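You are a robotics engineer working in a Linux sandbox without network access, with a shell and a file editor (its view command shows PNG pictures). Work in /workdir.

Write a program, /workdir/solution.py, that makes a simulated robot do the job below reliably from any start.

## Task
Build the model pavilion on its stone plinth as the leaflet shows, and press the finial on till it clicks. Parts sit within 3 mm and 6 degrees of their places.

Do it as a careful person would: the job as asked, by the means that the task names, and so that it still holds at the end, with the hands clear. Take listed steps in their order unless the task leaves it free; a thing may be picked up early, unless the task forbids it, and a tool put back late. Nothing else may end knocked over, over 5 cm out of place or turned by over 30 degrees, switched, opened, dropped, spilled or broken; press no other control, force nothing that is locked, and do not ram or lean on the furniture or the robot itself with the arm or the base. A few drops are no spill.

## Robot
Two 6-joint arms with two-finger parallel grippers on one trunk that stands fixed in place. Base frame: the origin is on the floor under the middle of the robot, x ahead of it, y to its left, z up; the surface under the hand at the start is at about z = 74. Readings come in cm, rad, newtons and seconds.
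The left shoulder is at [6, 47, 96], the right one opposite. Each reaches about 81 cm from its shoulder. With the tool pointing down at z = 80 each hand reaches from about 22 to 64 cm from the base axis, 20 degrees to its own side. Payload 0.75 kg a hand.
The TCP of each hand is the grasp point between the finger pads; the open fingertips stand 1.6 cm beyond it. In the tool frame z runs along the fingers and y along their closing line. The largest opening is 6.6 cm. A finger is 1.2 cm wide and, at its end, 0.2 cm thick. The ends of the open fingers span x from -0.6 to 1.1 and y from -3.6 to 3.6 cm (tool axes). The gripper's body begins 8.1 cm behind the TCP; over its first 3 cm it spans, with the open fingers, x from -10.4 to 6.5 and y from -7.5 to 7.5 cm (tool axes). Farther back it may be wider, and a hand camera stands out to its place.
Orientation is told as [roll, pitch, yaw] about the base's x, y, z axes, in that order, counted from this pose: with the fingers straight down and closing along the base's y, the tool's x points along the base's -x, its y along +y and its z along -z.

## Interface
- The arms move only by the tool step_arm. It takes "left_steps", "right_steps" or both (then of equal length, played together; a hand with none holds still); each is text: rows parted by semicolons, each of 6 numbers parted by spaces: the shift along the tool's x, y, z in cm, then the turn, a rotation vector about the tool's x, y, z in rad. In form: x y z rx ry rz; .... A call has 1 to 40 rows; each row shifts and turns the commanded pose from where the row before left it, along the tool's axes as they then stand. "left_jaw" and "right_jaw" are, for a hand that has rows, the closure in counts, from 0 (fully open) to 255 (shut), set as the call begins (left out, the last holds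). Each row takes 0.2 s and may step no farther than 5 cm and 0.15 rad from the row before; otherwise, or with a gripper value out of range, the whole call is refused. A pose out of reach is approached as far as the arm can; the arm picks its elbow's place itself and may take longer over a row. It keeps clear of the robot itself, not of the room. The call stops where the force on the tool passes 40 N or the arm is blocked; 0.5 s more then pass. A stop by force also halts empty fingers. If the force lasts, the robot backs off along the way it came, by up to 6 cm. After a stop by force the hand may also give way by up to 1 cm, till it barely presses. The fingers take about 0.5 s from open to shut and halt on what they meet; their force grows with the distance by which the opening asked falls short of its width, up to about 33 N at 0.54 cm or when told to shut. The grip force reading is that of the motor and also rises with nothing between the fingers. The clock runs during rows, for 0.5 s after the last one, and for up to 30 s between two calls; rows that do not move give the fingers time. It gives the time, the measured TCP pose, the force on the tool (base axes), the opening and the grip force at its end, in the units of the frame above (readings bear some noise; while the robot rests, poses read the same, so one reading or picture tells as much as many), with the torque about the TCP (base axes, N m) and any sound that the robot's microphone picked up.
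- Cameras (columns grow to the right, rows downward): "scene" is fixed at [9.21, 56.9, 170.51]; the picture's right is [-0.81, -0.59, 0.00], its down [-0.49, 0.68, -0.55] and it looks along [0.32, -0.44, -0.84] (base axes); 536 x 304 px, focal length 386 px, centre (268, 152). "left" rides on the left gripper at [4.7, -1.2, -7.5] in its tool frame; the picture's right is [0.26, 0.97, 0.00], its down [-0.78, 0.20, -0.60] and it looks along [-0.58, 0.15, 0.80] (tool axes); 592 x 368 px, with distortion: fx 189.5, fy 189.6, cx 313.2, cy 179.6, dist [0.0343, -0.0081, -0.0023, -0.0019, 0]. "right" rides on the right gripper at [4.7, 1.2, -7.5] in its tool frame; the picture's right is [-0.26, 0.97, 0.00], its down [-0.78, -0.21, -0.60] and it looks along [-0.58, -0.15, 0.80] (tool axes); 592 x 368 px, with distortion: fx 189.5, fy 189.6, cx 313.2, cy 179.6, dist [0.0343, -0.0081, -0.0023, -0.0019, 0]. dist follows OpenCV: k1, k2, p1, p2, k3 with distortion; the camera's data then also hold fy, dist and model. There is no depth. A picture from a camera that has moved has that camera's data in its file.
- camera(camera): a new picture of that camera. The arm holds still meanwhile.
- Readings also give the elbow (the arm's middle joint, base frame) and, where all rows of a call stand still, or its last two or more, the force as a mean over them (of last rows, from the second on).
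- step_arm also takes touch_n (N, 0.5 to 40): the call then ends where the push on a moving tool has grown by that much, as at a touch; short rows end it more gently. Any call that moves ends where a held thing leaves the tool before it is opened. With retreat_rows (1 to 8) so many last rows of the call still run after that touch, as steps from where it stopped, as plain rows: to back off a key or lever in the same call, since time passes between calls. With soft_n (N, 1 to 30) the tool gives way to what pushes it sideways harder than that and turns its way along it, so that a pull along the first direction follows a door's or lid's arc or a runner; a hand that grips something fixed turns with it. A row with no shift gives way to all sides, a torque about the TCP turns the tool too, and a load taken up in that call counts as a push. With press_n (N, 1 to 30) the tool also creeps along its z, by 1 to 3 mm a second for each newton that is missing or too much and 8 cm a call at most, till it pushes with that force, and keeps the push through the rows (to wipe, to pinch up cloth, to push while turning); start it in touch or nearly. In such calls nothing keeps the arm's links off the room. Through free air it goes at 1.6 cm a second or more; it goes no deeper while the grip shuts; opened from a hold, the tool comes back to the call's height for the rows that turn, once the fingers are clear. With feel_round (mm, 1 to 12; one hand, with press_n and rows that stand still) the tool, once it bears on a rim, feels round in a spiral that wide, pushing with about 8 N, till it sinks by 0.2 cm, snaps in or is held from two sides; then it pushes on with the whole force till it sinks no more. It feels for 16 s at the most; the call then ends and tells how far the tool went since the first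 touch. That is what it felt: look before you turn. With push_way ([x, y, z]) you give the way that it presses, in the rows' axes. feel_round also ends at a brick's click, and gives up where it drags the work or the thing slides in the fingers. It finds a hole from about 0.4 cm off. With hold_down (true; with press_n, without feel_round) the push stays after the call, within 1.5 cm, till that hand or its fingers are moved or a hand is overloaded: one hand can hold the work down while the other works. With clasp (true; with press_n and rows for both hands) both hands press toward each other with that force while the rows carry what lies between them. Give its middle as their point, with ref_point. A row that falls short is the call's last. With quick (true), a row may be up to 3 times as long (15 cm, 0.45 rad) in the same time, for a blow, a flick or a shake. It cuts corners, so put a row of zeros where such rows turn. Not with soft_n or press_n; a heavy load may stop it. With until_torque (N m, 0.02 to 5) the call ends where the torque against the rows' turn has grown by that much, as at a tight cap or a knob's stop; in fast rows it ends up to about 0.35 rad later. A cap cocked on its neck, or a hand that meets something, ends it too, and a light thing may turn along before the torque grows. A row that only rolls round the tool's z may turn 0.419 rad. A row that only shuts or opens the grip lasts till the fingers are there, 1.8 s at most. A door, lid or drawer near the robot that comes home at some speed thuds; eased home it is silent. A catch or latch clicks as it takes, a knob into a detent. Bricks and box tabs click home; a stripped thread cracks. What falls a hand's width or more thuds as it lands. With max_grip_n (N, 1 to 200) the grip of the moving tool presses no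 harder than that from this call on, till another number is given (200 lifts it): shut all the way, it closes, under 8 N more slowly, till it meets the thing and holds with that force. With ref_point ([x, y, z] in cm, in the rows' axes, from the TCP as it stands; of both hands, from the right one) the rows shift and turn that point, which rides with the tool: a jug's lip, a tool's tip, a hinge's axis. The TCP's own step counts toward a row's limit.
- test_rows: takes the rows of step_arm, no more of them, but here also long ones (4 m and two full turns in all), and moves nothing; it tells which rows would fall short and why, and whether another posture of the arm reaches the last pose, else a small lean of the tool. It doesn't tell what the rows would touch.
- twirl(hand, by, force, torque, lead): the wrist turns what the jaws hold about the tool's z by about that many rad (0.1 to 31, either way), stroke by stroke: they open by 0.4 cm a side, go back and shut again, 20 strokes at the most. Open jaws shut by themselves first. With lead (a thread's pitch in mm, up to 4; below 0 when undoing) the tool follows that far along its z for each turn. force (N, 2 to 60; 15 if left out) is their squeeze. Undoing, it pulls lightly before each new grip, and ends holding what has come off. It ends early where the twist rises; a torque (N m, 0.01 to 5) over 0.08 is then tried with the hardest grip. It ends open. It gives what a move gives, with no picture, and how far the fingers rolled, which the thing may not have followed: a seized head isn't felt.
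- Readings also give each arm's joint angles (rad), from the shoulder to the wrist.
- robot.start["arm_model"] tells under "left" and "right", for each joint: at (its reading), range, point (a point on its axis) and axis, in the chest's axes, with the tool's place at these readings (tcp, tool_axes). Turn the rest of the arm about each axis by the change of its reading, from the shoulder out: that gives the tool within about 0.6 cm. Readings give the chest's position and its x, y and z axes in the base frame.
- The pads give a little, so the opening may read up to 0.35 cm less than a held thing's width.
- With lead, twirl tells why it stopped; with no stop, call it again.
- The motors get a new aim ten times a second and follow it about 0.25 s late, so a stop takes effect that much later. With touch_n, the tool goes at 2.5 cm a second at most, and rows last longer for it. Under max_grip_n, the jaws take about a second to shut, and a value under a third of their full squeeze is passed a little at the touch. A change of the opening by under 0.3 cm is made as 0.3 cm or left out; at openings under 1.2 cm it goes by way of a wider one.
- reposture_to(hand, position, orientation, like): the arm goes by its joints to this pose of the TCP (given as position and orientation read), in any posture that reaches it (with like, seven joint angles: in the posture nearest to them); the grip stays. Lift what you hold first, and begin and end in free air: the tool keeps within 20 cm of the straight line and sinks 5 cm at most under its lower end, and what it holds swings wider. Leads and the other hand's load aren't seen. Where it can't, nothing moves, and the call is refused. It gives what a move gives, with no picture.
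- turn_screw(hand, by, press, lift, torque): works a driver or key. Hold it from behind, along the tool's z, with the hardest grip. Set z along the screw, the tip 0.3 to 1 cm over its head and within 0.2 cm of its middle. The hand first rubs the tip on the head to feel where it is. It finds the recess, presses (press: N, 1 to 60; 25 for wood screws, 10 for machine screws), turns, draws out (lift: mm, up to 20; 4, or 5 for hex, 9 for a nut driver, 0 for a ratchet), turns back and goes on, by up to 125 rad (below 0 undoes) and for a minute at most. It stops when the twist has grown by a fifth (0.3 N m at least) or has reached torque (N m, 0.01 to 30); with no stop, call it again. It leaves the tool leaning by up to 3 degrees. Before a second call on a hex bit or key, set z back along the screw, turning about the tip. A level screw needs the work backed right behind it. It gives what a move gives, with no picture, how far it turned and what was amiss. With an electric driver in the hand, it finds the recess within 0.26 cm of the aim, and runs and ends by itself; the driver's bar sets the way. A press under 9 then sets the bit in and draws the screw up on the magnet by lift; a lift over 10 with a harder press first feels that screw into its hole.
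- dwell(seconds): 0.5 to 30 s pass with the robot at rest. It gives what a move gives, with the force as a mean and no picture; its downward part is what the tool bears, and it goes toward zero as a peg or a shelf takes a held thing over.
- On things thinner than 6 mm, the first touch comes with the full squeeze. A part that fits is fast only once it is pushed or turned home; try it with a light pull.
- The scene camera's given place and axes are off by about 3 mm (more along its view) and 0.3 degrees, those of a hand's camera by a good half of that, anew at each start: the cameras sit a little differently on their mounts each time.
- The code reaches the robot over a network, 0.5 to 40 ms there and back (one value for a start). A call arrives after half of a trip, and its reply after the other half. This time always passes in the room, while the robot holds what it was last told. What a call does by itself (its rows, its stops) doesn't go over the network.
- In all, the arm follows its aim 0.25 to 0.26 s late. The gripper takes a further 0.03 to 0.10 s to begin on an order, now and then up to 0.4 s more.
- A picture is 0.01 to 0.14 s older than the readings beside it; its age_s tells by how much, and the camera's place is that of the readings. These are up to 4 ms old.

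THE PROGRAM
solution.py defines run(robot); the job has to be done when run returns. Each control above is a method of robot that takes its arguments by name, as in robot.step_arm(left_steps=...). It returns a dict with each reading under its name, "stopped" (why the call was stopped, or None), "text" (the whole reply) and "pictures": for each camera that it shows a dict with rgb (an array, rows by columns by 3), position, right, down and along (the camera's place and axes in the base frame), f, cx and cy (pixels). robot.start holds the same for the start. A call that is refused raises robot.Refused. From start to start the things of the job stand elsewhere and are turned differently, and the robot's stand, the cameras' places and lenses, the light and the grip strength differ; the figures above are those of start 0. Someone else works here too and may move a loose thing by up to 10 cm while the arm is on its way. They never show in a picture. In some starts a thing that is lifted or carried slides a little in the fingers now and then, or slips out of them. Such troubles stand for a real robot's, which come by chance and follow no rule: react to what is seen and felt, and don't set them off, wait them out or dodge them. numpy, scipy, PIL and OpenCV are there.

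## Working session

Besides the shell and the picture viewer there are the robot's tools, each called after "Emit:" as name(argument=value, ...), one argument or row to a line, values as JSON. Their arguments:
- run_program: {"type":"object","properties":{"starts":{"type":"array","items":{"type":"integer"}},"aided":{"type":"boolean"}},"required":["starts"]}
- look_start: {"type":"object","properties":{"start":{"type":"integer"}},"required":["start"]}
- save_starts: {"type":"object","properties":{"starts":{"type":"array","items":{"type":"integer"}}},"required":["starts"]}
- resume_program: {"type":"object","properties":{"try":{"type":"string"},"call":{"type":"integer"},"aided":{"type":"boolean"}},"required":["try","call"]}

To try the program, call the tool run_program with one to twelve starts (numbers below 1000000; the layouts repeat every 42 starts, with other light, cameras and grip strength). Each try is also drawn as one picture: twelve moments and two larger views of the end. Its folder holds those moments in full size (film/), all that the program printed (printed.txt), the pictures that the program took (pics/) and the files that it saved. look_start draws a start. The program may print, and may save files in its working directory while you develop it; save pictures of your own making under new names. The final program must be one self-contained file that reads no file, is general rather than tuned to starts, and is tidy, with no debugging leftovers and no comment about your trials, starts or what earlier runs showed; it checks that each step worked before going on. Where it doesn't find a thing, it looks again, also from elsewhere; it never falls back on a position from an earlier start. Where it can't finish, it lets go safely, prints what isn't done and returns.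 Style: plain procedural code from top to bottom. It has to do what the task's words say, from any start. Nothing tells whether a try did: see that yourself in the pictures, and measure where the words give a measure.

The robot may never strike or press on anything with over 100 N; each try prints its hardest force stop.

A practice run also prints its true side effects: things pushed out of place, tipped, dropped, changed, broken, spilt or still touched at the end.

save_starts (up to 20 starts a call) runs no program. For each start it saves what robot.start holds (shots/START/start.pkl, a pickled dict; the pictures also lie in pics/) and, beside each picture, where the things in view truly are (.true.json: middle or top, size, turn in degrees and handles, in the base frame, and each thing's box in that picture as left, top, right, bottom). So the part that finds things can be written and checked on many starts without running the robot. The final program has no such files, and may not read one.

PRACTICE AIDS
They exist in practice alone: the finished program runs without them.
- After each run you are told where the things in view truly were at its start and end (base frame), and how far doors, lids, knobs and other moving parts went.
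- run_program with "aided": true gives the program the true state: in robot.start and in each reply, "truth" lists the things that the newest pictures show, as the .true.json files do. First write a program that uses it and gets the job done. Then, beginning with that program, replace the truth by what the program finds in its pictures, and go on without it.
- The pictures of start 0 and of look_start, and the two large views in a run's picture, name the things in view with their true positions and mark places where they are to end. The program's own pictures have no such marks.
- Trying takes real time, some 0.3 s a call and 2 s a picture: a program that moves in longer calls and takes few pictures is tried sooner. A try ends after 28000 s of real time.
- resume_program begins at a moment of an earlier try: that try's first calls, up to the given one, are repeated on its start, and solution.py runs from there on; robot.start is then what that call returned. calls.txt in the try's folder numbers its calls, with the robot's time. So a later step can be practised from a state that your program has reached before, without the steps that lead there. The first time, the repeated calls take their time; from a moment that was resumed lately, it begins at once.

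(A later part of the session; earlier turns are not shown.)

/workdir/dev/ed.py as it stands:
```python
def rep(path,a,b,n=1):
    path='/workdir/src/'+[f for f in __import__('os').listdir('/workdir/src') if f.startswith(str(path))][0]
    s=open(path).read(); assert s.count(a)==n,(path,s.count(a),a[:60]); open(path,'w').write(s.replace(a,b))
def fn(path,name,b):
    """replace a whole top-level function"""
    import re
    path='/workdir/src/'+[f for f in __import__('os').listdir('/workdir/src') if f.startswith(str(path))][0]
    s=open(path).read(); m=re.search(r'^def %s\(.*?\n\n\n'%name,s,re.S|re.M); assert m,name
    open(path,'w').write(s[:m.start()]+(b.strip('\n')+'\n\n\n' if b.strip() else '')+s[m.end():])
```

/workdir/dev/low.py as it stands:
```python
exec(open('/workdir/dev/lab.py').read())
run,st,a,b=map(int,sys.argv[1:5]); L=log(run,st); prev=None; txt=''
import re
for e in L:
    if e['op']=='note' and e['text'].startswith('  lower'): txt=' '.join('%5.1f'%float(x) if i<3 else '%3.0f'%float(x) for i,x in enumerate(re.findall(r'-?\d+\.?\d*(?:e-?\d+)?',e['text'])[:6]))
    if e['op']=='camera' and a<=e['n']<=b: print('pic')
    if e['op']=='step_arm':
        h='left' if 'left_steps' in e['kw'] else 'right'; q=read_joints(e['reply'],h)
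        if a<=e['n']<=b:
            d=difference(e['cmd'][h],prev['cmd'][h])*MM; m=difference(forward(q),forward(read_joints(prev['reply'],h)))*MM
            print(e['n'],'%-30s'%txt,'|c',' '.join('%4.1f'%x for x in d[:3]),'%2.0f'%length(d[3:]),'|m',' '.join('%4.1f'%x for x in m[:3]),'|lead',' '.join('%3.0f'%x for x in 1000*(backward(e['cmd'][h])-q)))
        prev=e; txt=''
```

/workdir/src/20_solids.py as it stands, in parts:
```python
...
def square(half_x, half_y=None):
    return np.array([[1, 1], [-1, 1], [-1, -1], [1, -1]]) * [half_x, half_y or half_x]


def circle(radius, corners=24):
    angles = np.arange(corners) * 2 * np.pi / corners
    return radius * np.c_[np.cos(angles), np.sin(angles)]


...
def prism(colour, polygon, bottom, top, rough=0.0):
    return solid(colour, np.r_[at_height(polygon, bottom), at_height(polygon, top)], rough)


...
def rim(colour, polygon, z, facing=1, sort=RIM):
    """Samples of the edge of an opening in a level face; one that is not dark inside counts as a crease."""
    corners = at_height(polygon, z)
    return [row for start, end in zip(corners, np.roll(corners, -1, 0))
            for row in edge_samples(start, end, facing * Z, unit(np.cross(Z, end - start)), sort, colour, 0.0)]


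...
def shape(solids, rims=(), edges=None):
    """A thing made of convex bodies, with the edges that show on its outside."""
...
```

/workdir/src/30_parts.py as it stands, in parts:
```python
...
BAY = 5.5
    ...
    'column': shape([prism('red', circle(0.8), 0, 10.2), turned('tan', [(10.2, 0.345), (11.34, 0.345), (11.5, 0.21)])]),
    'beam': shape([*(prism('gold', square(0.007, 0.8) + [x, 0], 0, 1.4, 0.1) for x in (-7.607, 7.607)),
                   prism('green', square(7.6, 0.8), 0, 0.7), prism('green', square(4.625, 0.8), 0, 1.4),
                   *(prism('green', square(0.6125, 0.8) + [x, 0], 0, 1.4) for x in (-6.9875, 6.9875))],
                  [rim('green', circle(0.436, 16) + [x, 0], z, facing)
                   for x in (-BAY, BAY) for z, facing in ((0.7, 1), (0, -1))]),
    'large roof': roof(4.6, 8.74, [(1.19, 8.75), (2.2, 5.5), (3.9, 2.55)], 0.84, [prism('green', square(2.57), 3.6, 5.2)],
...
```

```bash
cd /workdir/dev && python3 - <<'E'
from ed import *
rep(30,"""    'beam': shape([*(prism('gold', square(0.007, 0.8) + [x, 0], 0, 1.4, 0.1) for x in (-7.607, 7.607)),
                   prism('green', square(7.6, 0.8), 0, 0.7), prism('green', square(4.625, 0.8), 0, 1.4),
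                   *(prism('green', square(0.6125, 0.8) + [x, 0], 0, 1.4) for x in (-6.9875, 6.9875))],
                  [rim('green', circle(0.436, 16) + [x, 0], z, facing)
                   for x in (-BAY, BAY) for z, facing in ((0.7, 1), (0, -1))]),""","""    'beam': shape([*(prism('gold', square(0.01, 0.62) + [x, 0], 0.17, 1.23, 0.1) for x in (-7.595, 7.595)),
                   prism('green', square(7.585, 0.8), 0, 0.68), prism('green', square(4.635, 0.8), 0, 1.39),
                   *(prism('green', square(0.61, 0.8) + [x, 0], 0, 1.39) for x in (-6.975, 6.975))],
                  [rim('green', circle(0.433, 16) + [x, 0], z, facing)
                   for x in (-BAY, BAY) for z, facing in ((0.68, 1), (0, -1))]),""")
E
python3 low.py 27 3 765 806 | cut -c1-100; python3 low.py 27 8 704 745 | cut -c1-100
```

```text
765   0.2  -0.5 -24.1  -5  -9   6  |c -4.5 -1.2  1.6  0 |m -1.9  0.9 -3.6 |lead  -7 -22  -0  -6 -10 
766  -0.4  -1.1 -22.7  -4  -7   6  |c  5.2 -0.7 -3.1  0 |m  0.8 -1.0 -2.0 |lead  -1  -9 -21  -6  -2 
767   1.3   0.2 -19.3  -2 -12   6  |c -0.5 -0.8 -2.1  0 |m -0.2  0.2 -2.4 |lead  -2  -9 -19  -9  -5 
768   0.1  -0.1 -17.3  -2 -12   6  |c  0.5  0.4 -2.3  0 |m  0.3 -0.3 -2.0 |lead  -1 -11 -15 -12  -9 
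769   0.4   0.1 -15.0  -1 -15   4  |c -5.1 -0.8  1.5  0 |m -0.1 -0.7 -1.0 |lead  -6 -26   2 -11  -8 
770   0.0   0.0 -13.1   0 -17   3  |c  3.1  4.6 -4.7  0 |m -1.1 -0.6 -1.8 |lead   5 -21   2 -12  -8 
771  -0.6   0.4 -12.0  -3 -14   1  |c  2.6 -0.3 -2.0  0 |m  0.4  0.3 -0.2 |lead   6 -10 -12  -9  -3 
772  -0.8   1.2 -10.0  -3 -11   7  |c -0.7  1.0  1.7  0 |m  0.3  0.5  0.2 |lead   6 -16  -7  -9  -2 
773  -0.7   0.7  -9.7  -3  -9   7  |c  1.2 -0.8 -3.3  0 |m  0.1  0.4 -0.1 |lead   5  -6 -12  -9  -7 
774  -0.4   0.2  -9.9  -3  -9   7  |c  0.0 -1.0 -0.9  0 |m  0.1 -0.1 -2.2 |lead   3  -8 -14  -8  -7 
775  -0.1  -0.1  -9.8  -3  -8   9  |c -2.8  2.3 -0.2  0 |m  0.6 -0.2 -0.9 |lead   4 -20   5  -9  -7 
776  -0.1  -0.1  -7.7  -2 -10   8  |c -0.2  0.2 -2.1  0 |m -0.4  0.2 -1.3 |lead   5 -18   4 -12  -6 
777  -0.6  -0.6  -6.5  -4  -6   6  |c  2.0 -2.5 -4.3  0 |m  0.4 -0.2 -0.3 |lead   2  -3 -11  -9  -6 
778  -0.3  -0.3  -5.2  -6  -6   5  |c  0.8  0.2 -1.2  0 |m  0.4 -0.3 -0.3 |lead   4  -1 -12  -9  -4 
779  -0.7  -0.6  -4.8  -6  -4   5  |c  1.3  0.2  7.1  0 |m -0.3  0.5  0.5 |lead   4  -9 -17  -4  -2 
780  -0.4  -1.7 -10.0  -8  -2   2  |c -0.4  0.3 -0.1  0 |m  0.0  0.0 -0.0 |lead   5 -11 -14  -9  -3 
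781   0.3  -1.1 -10.0  -4 -10   9  |c -0.2 -0.2  2.1  0 |m -0.1 -0.0  0.0 |lead   4 -14 -15  -4  -0 
782   0.3  -1.2  -9.9  -5 -11   8  |c -2.3  1.6  2.1  0 |m  0.0  0.0 -0.1 |lead   4 -27   1  -5  -3 
783   0.3  -1.1 -10.0  -4 -11   8  |c -2.0 -3.2 -4.4 12 |m -1.4 -1.0  0.7 |lead  -0 -14  -7  -2  -3 
784   0.3  -1.1  -9.9  -4 -11   8  |c -0.7 -2.3 -3.6  0 |m  0.6 -0.3 -0.9 |lead  -5  -9  -7  -2  -8 
785  -0.1   0.8 -10.8   7  -6   8  |c -1.7  1.4 -1.7  0 |m  0.8 -0.7 -0.1 |lead  -4 -14   3  -1  -3 
786  -0.6   0.2 -10.0   7  -5   6  |c -0.6  0.5  1.8  0 |m -0.1  0.0 -0.1 |lead  -3 -18   5  -1   1 
787  -1.7  -0.6 -10.4   3   3   2  |c  0.3 -1.3  1.9  0 |m -0.1  0.2 -0.1 |lead  -5 -18  -2   3   4 
788  -1.6  -0.6 -10.3   4   3  -0  |c  0.5  0.4  1.2  0 |m -0.9  0.1 -0.3 |lead  -5 -20  -2   5  -1 
789  -1.4  -0.5 -10.1   4   1   2  |c -1.4  0.8 -2.7  0 |m  0.3 -0.0  0.1 |lead  -5 -21   8   1  -6 
790  -0.9   0.5  -9.5   8  -2   4  |c -0.3  0.6 -1.0  0 |m  0.2 -0.3 -0.1 |lead  -4 -21  10  -0  -3 
791  -1.0   0.1  -9.8   7   0   3  |c  4.2  4.9  1.6  0 |m  0.6  2.0  0.1 |lead   4 -21   6   1  -1 
792  -1.4  -0.1  -9.9   5   3   1  |c -2.3 -3.7 -1.5  9 |m  0.2  0.0  0.1 |lead  -2 -15   1  -7   3 
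793   0.2  -1.2  -9.9   8   1   5  |c  0.2  2.5 -0.8  0 |m -1.9 -0.7  0.4 |lead   2 -17   9   1  -7 
794   0.1  -1.3 -10.0   7   1   6  |c -0.4 -3.8 -3.2  0 |m  0.4  0.0  0.1 |lead  -5  -7   2   3 -13 
795   0.2   1.3 -10.5  13   4  16  |c  0.8  0.5 -2.1  0 |m  0.4 -0.0 -0.4 |lead  -3  -3  -1  -1  -9 
796   0.0   1.0 -10.6  12   4  16  |c -0.7 -1.3 -0.9  0 |m  0.8 -0.0 -0.1 |lead  -6  -1  -2   2  -7 
797  -0.2   0.3 -10.4  10   5  12  |c -1.6  2.9 -0.8  0 |m  0.7 -0.8 -0.0 |lead  -2  -9  13  -2  -3 
798  -0.5  -0.5 -10.4   9   8  11  |c -0.1  1.0  2.3  0 |m -0.8  0.5 -0.2 |lead  -1 -12   9   2   4 
799  -1.6  -1.3 -10.8   5  15   5  |c  2.7 -1.2 -3.3  0 |m -0.4  0.1  0.0 |lead   0   3  -7   3   4 
800  -0.8  -0.8 -10.6   5  15   5  |c -0.3  0.1 -1.8  0 |m  0.1 -0.1 -0.0 |lead   0   4  -3  -0  -1 
801  -0.6  -0.4 -10.6   5  15   7  |c  2.9  3.3 -0.7  0 |m  0.5  0.5 -0.0 |lead   6   6  -5   0   2 
802  -0.7  -0.3 -10.6   4  15   8  |c -0.6 -0.3 -1.9  0 |m  0.1 -0.3 -0.1 |lead   5   8  -2   0  -0 
803  -0.5  -0.8 -10.8   4  17  11  |c -3.0  1.2  2.2  0 |m -0.1  0.7 -0.2 |lead   2  -4   9   6  -0 
804  -0.8  -0.9 -10.8   5  19  10  |c -3.0 -2.9 -1.7  0 |m  0.2  0.2  0.0 |lead  -5  -2  11   6  -2 
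805  -0.1  -1.2 -10.7   6  22   9  |c  5.4  1.2  7.5 18 |m  0.1 -0.4 -0.0 |lead   2  -8   0   7   1 
pic
704  -0.4  -0.1 -20.6   2   1   2  |c  3.2  0.7 -1.5  0 |m  0.5 -0.1  0.5 |lead   5  -8 -12   2   2 
705  -1.0  -0.2 -20.9   2   5  -1  |c -4.0  1.2  2.3  0 |m -0.9  2.2 -3.7 |lead  -1 -23  -4   4  -2 
706  -1.2  -0.8 -21.3   1   7   1  |c -4.6 -3.7 -4.8  0 |m -2.4 -1.5 -2.6 |lead  -6 -18  -6   1  -2 
707   1.3   0.1 -17.8   6   1   0  |c  5.1  2.1 -6.6  0 |m -0.7 -0.3 -3.7 |lead   5  -9 -10  -4  -4 
708  -0.1   2.8 -15.3   3   2  -3  |c  3.3 -1.1  0.5  0 |m  1.9 -0.2 -1.9 |lead   5  -9 -19   2  -1 
709  -0.3   3.3 -11.6   5   1   2  |c -0.1  1.2 -0.4  0 |m  0.6  0.1  0.1 |lead   6 -12 -11  -3  -4 
710  -0.6   1.5  -9.7   8  -1   2  |c -1.0  1.8 -2.7  0 |m  1.1  0.4 -0.7 |lead   5 -15  -1  -5  -5 
711  -0.6   0.8  -9.8   7  -1   3  |c -4.1 -2.7 -1.2  0 |m  1.0 -0.5 -0.4 |lead  -5 -16   3  -2  -6 
712  -0.3  -0.4  -8.9   2   3   3  |c  1.7  1.1  0.4  5 |m -0.1  0.1 -0.2 |lead  -0 -13  -6   2   7 
713  -0.9  -1.2  -8.4  -2   6  -1  |c  1.9 -0.2  4.8  0 |m -1.4  0.8  0.2 |lead   2 -15 -16   7   6 
714  -0.8  -1.1  -8.2  -2   6  -1  |c -2.2  1.9 -5.0  0 |m -0.4  0.9 -2.2 |lead   1 -17  -2  -5  -3 
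715   0.2   0.1  -8.6   6  -1   3  |c  1.8 -0.8 -4.6  0 |m  0.4 -0.5  0.2 |lead   3  -5  -9  -3  -3 
716   1.2   0.4  -6.6   3  -2   3  |c  0.6 -0.2 -2.0  0 |m  0.4 -0.8 -0.2 |lead   4  -2 -10  -2   0 
717   0.6   0.0  -6.5   2   3   3  |c -0.1 -0.7 -0.5  0 |m -0.4  0.0 -1.7 |lead   3  -2 -13  -1   0 
718  -0.3  -0.2  -6.1   0   6   1  |c  0.8  1.3  2.7  0 |m -0.3  0.1 -0.1 |lead   6  -8 -13   4   4 
719  -0.9   0.7 -10.6   2   5   4  |c -3.3 -2.3  3.5  0 |m  0.3  0.9 -0.7 |lead  -2 -14 -15   4   5 
720  -0.8   1.1 -10.5   4   5   7  |c -2.2  2.0 -5.7  0 |m  0.9 -0.8 -0.3 |lead  -4 -16   6   1  -3 
721   0.1   0.6  -9.6   3  -0   4  |c  1.9 -0.9  2.6  0 |m -0.7  0.1  0.3 |lead  -1 -13  -8   5   5 
722  -0.8  -0.5  -9.7   3   8  -1  |c  0.0 -1.3 -4.2  0 |m  0.2 -0.1  0.1 |lead  -3  -4  -9   1  -3 
723  -0.7   0.3  -9.9   3   6   1  |c  4.6  3.5 -1.8  0 |m  0.3 -0.1 -0.0 |lead   7  -0 -10   0   2 
724  -0.8   0.1 -10.0   3   6   1  |c -1.7 -1.7 -0.8  0 |m  0.3 -0.1 -0.4 |lead   2   0 -10   1  -1 
725  -0.9   0.1 -10.1  -0   9   6  |c  0.4  3.4  5.7  0 |m  0.0  0.4 -0.1 |lead   6 -15  -2   7   6 
726  -1.0  -0.2  -9.7  -0   9   5  |c -4.7 -2.2 -2.4  0 |m  0.5  0.1 -0.1 |lead  -3 -16   6   3  -2 
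727  -0.6  -0.2  -9.6   1   9   7  |c  1.5  1.6 -4.5 13 |m -0.2  0.0  0.1 |lead   2  -5  -1   5   8 
728  -0.6  -0.9  -9.6  -1  10   3  |c  1.4 -0.3  0.7  0 |m -0.1  0.0 -0.1 |lead   3  -2  -8   9  12 
729  -0.6  -0.9  -9.7   2  10  -1  |c -2.4  1.7 -3.7  0 |m  0.3 -0.5 -0.1 |lead   2  -6  10   4   5 
730  -0.6  -0.7  -9.6   3  10  -0  |c  2.5 -1.3  4.8  0 |m -1.8  1.0  0.7 |lead   4  -3  -9   9   7 
731  -1.1  -1.1  -9.8   1  14  -1  |c -4.3  0.1  1.0  0 |m  0.7  0.6 -0.5 |lead  -3 -13   5   8   3 
732   0.1   1.1  -9.9   5   7   7  |c  1.9 -2.8 -4.2  0 |m  0.3 -0.2  0.0 |lead  -4   3 -10   9   2 
733   0.7   0.1  -9.5   6   7   2  |c  0.9 -0.1 -1.9  0 |m  0.9 -1.1  0.0 |lead  -4   4  -5   8  -2 
734   0.4  -0.2  -9.5   6   8   1  |c -2.3  2.2  5.0  0 |m  0.1 -0.1  0.0 |lead  -4 -14  10  10   0 
735  -0.8  -1.0  -9.6   6  10   1  |c -2.2 -0.8 -6.0 17 |m -1.1  0.4  0.0 |lead  -4   3  -4   7  14 
736  -0.9  -1.1  -9.6   6  10   1  |c  2.8 -1.0 -4.6  0 |m  0.2 -2.5 -0.1 |lead  -1  11  -5  13   9 
737  -0.4  -0.2  -9.6   3   8  -1  |c  2.2  3.5  5.8  0 |m  0.5  1.9  0.3 |lead   2  -1  -1  18  11 
738  -3.0   0.2  -9.7   4  14   6  |c -2.1  0.7 -2.9  0 |m  0.2  0.1 -0.1 |lead  -0  -2  10  13   3 
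739  -1.0  -0.2  -9.7  10  10   9  |c  0.0  0.6 -1.4  0 |m  0.0 -0.2  0.0 |lead   1  -1  13   9   2 
740  -0.9  -0.3  -9.7   7  11  11  |c -1.7 -0.3 -0.5  0 |m -0.1  0.4  0.0 |lead  -2  -2  15  13   0 
741  -1.1  -0.4  -9.8   5  12  11  |c  0.7  1.0 -2.1  0 |m -0.3 -0.1 -0.0 |lead  -0   2  14  15   2 
742  -0.7  -0.3  -9.9   6  14  10  |c -0.6  0.1 -1.7  0 |m -0.2  0.2 -0.1 |lead  -1   6  12  16   3 
743  -0.9   0.0 -10.1   5  18  10  |c  0.9 -2.5 -1.6  0 |m  0.1 -0.1  0.1 |lead  -2  16  -1  17   5 
744  -0.7   0.1 -10.1   4  21   8  |c  0.4 -1.0  7.4 10 |m  0.4  0.6 -0.1 |lead  -1   4   1   2   5 
pic
```

```bash
cd /workdir/dev && python3 att.py 27 lower 11 17; python3 att.py 27 large_roof 5;  python3 att.py 27 table 8; python3 att.py 27 column 14 | head -4; python3 low.py 27 0 556 589 | cut -c1-100; python3 show.py 27:0 551 552 590 591 27:11 690 691 725 726
```

```text
11  676- 711 x  pad  -0.0   1.1 z   0.8  -0.0  -0.5 |  0.34  0.71  0.83 |   0.0   0.7   6.7    17   -98     7
11  715- 730 v  pad  -0.0   1.1 z   0.8   0.0  -0.5 |  0.34  0.73  0.78 |   0.2  -0.4  -0.3    -7    -3    -4
11  734- 755 x  pad  -0.2   1.2 z   0.9   0.0  -0.5 |  0.45  0.72  0.61 |  -0.8  -1.0  12.3    -6    10    35
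11  766- 781 x  pad  -0.2   1.2 z   0.9   0.0  -0.5 |  0.37  0.74  0.69 |  -0.2   2.6  10.6    26    17    22
11  793- 808 x  pad  -0.3   1.3 z   0.9   0.0  -0.4 |  0.41  0.74  0.66 |   0.2  -0.1   9.8     7    24    -2
11  830- 843 x  pad  -0.2   1.2 z   0.9   0.0  -0.4 |  0.33  0.77  0.88 |  -0.2  -0.4  11.2     8    10    13
11  847- 861 x  pad  -0.1   1.1 z   0.9   0.0  -0.4 |  0.34  0.78  0.85 |  -0.2   0.1  12.0   -12    -3    -4
11  865- 885 x  pad  -0.1   1.0 z   0.9   0.0  -0.5 |  0.38  0.79  0.81 |   2.4   2.8   6.3     2  -100    47
11  905- 928 x  pad  -0.1   1.1 z   0.9  -0.0  -0.5 |  0.37  0.72  0.82 |  -0.3   1.4  12.2     7     7    16
11  932- 944 x  pad   0.0   1.0 z   0.9   0.0  -0.5 |  0.40  0.75  0.83 |  -1.2   1.2  13.5    13    -9     5
11  948- 967 x  pad  -0.0   1.1 z   0.9   0.0  -0.5 |  0.39  0.74  0.85 |   0.6   2.6   9.5    29  -102    36
17  655- 674 x  pad   0.1   1.1 z   0.9   0.0  -0.5 |  0.63  0.78  0.62 |   1.8  -1.4  10.7     9    13   -14
17  679- 694 x  pad   0.1   1.1 z   0.9   0.0  -0.5 |  0.70  0.76  0.49 |   2.4  -0.7  11.7     8   -11     0
17  698- 717 x  pad  -0.2   1.2 z   0.9   0.0  -0.5 |  0.68  0.78  0.54 |   5.2  -3.2   8.6   -17    21    -8
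17  726- 751 x  pad  -0.4   1.2 z   0.9   0.0  -0.3 |  0.39  0.58  0.50 |  -0.2   6.0   3.2    11   125    33
17  755- 768 x  pad   0.3   0.8 z   0.9  -0.0  -0.3 |  0.43  0.55  0.81 |  -7.3   0.9  13.5    -2     1   -23
17  772- 785 x  pad   0.3   0.8 z   0.9  -0.0  -0.3 |  0.64  0.62  0.80 |   1.9  -0.1  12.6    -6   -10    12
17  797- 814 v  pad   0.2   0.8 z   0.9  -0.0  -0.3 |  0.60  0.69  0.82 |   0.6   0.4   0.3    -4   -10    -3
17  870- 887 v  pad  -0.0   0.7 z  -0.5  -0.9   0.0 |  0.86  0.84  0.77 |   0.2  -0.3   0.5     1    -9    -7
 5  662- 688 x  pad   0.0   5.0 z   0.0   0.6  -0.8 |  0.84  0.54  1.00 |  -0.1   1.8   6.3     3     2    -4
 5  693- 717 x  pad   0.0   5.0 z   0.0   0.7  -0.8 |  0.77  0.61  1.00 |  -0.1  -0.3   6.6   -46    -1    -3
 5  721- 746 x  pad   0.0   5.0 z   0.0   0.7  -0.7 |  0.83  0.61  1.00 |   0.4  -0.4   6.8   -32     6     4
 5  757- 770 x  pad   0.0   5.0 z   0.0   0.7  -0.7 |  0.74  0.48  1.00 |  -0.7  -0.7   6.5    -5     1    -0
 5  775- 793 x  pad   0.0   5.0 z   0.0   0.7  -0.7 |  0.75  0.47  1.00 |  -0.6  -3.9   5.3   -49    -0     6
 5  798- 817 x  pad   0.0   5.0 z   0.0   0.7  -0.7 |  0.75  0.48  1.00 |   0.8  -2.5   5.6   -15     0    -9
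 5  826- 843 v  pad   0.0   5.0 z   0.0   0.7  -0.7 |  0.83  0.54  1.00 |   0.2   4.0   1.6    12     7     3
 8   85- 100 x  pad  -0.0   3.5 z  -0.3   0.4  -0.9 |  0.77  0.89  0.86 |  -0.6   0.4   6.9    -4    -1    12
 8  104- 125 x  pad   0.0   3.5 z  -0.3   0.4  -0.9 |  0.78  0.86  0.85 |  -0.5   0.4   7.1    -3    -7     2
 8  129- 144 x  pad   0.0   3.5 z  -0.3   0.4  -0.9 |  0.80  0.91  0.86 |  -0.6   0.5   7.1    12    16   -33
 8  153- 167 v  pad   0.0   3.5 z  -0.4   0.4  -0.9 |  0.76  0.77  0.94 |   0.2   0.0   1.2    -1    -1    -5
14  376- 400 x  pad  -0.0   9.4 z  -0.8  -0.2  -0.5 |  0.87  1.00  0.76 |   0.3   1.7  14.3    17   -29     5
14  404- 419 x  pad  -0.0   9.4 z  -0.9  -0.2  -0.5 |  0.90  1.00  0.76 |  -1.2  -0.6  14.1    -8     2     1
14  423- 440 x  pad  -0.0   9.4 z  -0.9  -0.2  -0.5 |  0.89  1.00  0.77 |  -1.6   0.2  14.5    -4     4   -11
14  450- 488 v  pad  -0.0   9.4 z  -0.9  -0.2  -0.4 |  0.90  1.00  0.68 |   0.2   0.2   0.2    -6   -42     3
556   0.0   0.5 -22.0  10   8   3  |c -0.3  1.0  1.0  0 |m  0.0  0.0 -0.4 |lead  -3 -15   0  14   2 
557  -0.1   1.3 -22.2  16   8   5  |c  2.7  1.6  1.8  0 |m -0.5  0.4 -2.1 |lead   3 -23   1  14   0 
558  -0.1   1.2 -21.8  16   8   7  |c -1.7 -0.6 -4.3  0 |m  0.2 -0.4  0.2 |lead  -0 -19   9  17  -5 
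559   0.4   0.6 -19.8  12   7   9  |c -1.8  0.1  0.2  0 |m -0.3  1.7 -2.4 |lead  -3 -20   3  16  -1 
560   0.3   1.1 -20.0  14   7   7  |c  3.5  1.9 -3.3  0 |m  0.0 -0.4 -2.2 |lead   4 -20   6  16  -4 
561   0.4  -0.6 -17.6  10   6   5  |c  0.1  0.2 -4.9  0 |m  0.6 -0.0 -1.2 |lead   4 -14   4   9  -2 
562   0.4  -0.4 -15.3  11   7  11  |c -3.9 -2.4 -5.3  0 |m  0.3  0.1 -0.1 |lead  -4  -2  -3   7   1 
563  -0.3  -0.2 -13.8  17  13  12  |c  1.0  1.9 -2.0  0 |m  0.1  0.4 -1.7 |lead  -1  -5   4   6  -2 
564  -0.6   0.1 -13.6  24  16   8  |c -2.2 -1.1 -3.4  0 |m  0.2  0.3 -2.0 |lead  -5  -3   3   4  -3 
565  -0.8  -0.3 -11.8  26  18   8  |c -0.8 -0.8  1.3  0 |m  0.1  0.2 -0.0 |lead  -7  -2  -2   3   1 
566  -1.0  -0.4  -9.7  25  20   5  |c -0.7 -0.7  0.5  0 |m -0.6  0.0 -0.0 |lead  -8  -2  -6   1   2 
567  -1.2  -0.6  -9.7  25  20   4  |c -0.1  0.9 -4.2  0 |m  0.4 -0.3 -0.1 |lead  -7  -0   5   2  -5 
568  -0.6  -0.6  -9.6  24  21   4  |c -0.3 -0.1  3.2  0 |m  0.1  0.2 -0.0 |lead  -7  -6   3  -2  -3 
569  -1.0  -0.1  -9.4  28  23   2  |c  2.4  1.0 -0.4  8 |m  0.0 -0.1 -0.0 |lead  -2  -4  -1  -6  -1 
570  -1.2  -0.2  -9.3  27  25   1  |c -3.7 -0.9 -1.3  0 |m -0.2 -0.1  0.0 |lead  -8  -4   1 -11   1 
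571  -1.1  -0.1  -9.4  29  23   1  |c -0.2 -0.2  1.4  0 |m -0.2  0.3  0.0 |lead  -8  -4  -4 -12   3 
572  -1.0   0.2  -9.2  32  27  -2  |c  3.5  2.8 -1.9  0 |m  0.7 -0.6 -0.4 |lead   0  -8   6 -18  -2 
573  -0.8  -0.1  -9.2  31  27  -2  |c -4.6 -3.4  1.7  0 |m  0.0  1.5  0.2 |lead -10  -3 -10 -21   4 
574  -1.5   0.1  -8.4  31  34   6  |c -1.0 -1.0  0.7  0 |m -2.5 -0.7  0.5 |lead  -9  -1 -11 -15   2 
575  -1.8  -1.2  -8.6  25  35   0  |c  0.7 -0.5 -2.4  0 |m -0.1 -0.2 -0.0 |lead  -7   5 -15 -15   0 
576   0.9  -0.6  -9.4  26  30  -3  |c  2.3  2.6  0.2  7 |m -0.1 -0.6 -0.2 |lead  -3   1  -6  -7   2 
577   1.0  -0.5  -9.4  26  30  -2  |c  4.1  1.2  1.7  0 |m  0.3  0.4  0.0 |lead   4  -4  -2  -7  -7 
578   1.2   0.0  -9.2  29  28   1  |c -4.8 -3.8 -4.0  0 |m  0.5 -0.9 -0.1 |lead  -6   6  -9 -10  -2 
579   0.8  -0.3  -9.2  24  30  -1  |c  0.3  2.7  2.0  0 |m  0.5 -0.2 -0.2 |lead  -4  -8   9 -12  -6 
580   0.4   0.7  -9.0  25  32  -3  |c  0.8  1.0  0.3  0 |m  0.2 -0.1  0.0 |lead  -2 -11  13 -11  -6 
581  -0.1   0.9  -8.6  25  35  -1  |c  2.2  1.3  1.2  0 |m -0.3  1.2  0.2 |lead   2  -9   6 -13  -6 
582  -0.3   0.9  -8.6  25  35   1  |c -1.7  0.2 -6.2  0 |m  0.8 -0.5 -0.4 |lead  -1  -0   8 -16  -2 
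583  -0.2  -0.5  -8.8  23  35   4  |c -0.0  0.6 -3.9  0 |m  0.9  0.0 -0.5 |lead  -2   2  13 -18  -6 
584  -0.9   0.2  -8.2  31  39   7  |c -5.3 -5.4  4.0  0 |m -0.9  0.3  0.5 |lead -12   6  -7 -21   2 
585  -1.9   0.5  -7.5  36  42   5  |c -1.1  1.6  4.7  0 |m -0.9  0.2  0.1 |lead -12  -9   7 -19  -1 
586  -1.1   0.6  -8.1  34  41  -6  |c  1.6  2.2 -4.5  0 |m -0.3  0.0 -0.1 |lead  -8  -6  16 -16  -8 
587  -0.2   0.2  -8.3  30  40  -8  |c -0.7 -2.6 -4.6  0 |m -0.0 -0.1 -0.0 |lead -10  10   2 -17  -7 
588   0.1  -0.0  -8.1  30  41  -3  |c  0.1  2.7  0.6  0 |m  0.4 -0.8 -0.3 |lead  -9  -0  18 -17  -6 
589   0.1   0.1  -8.1  30  42  -3  |c  6.6 -3.1 12.3 23 |m  0.3 -0.4  0.0 |lead  -2  -6  -6 -10   1 
```

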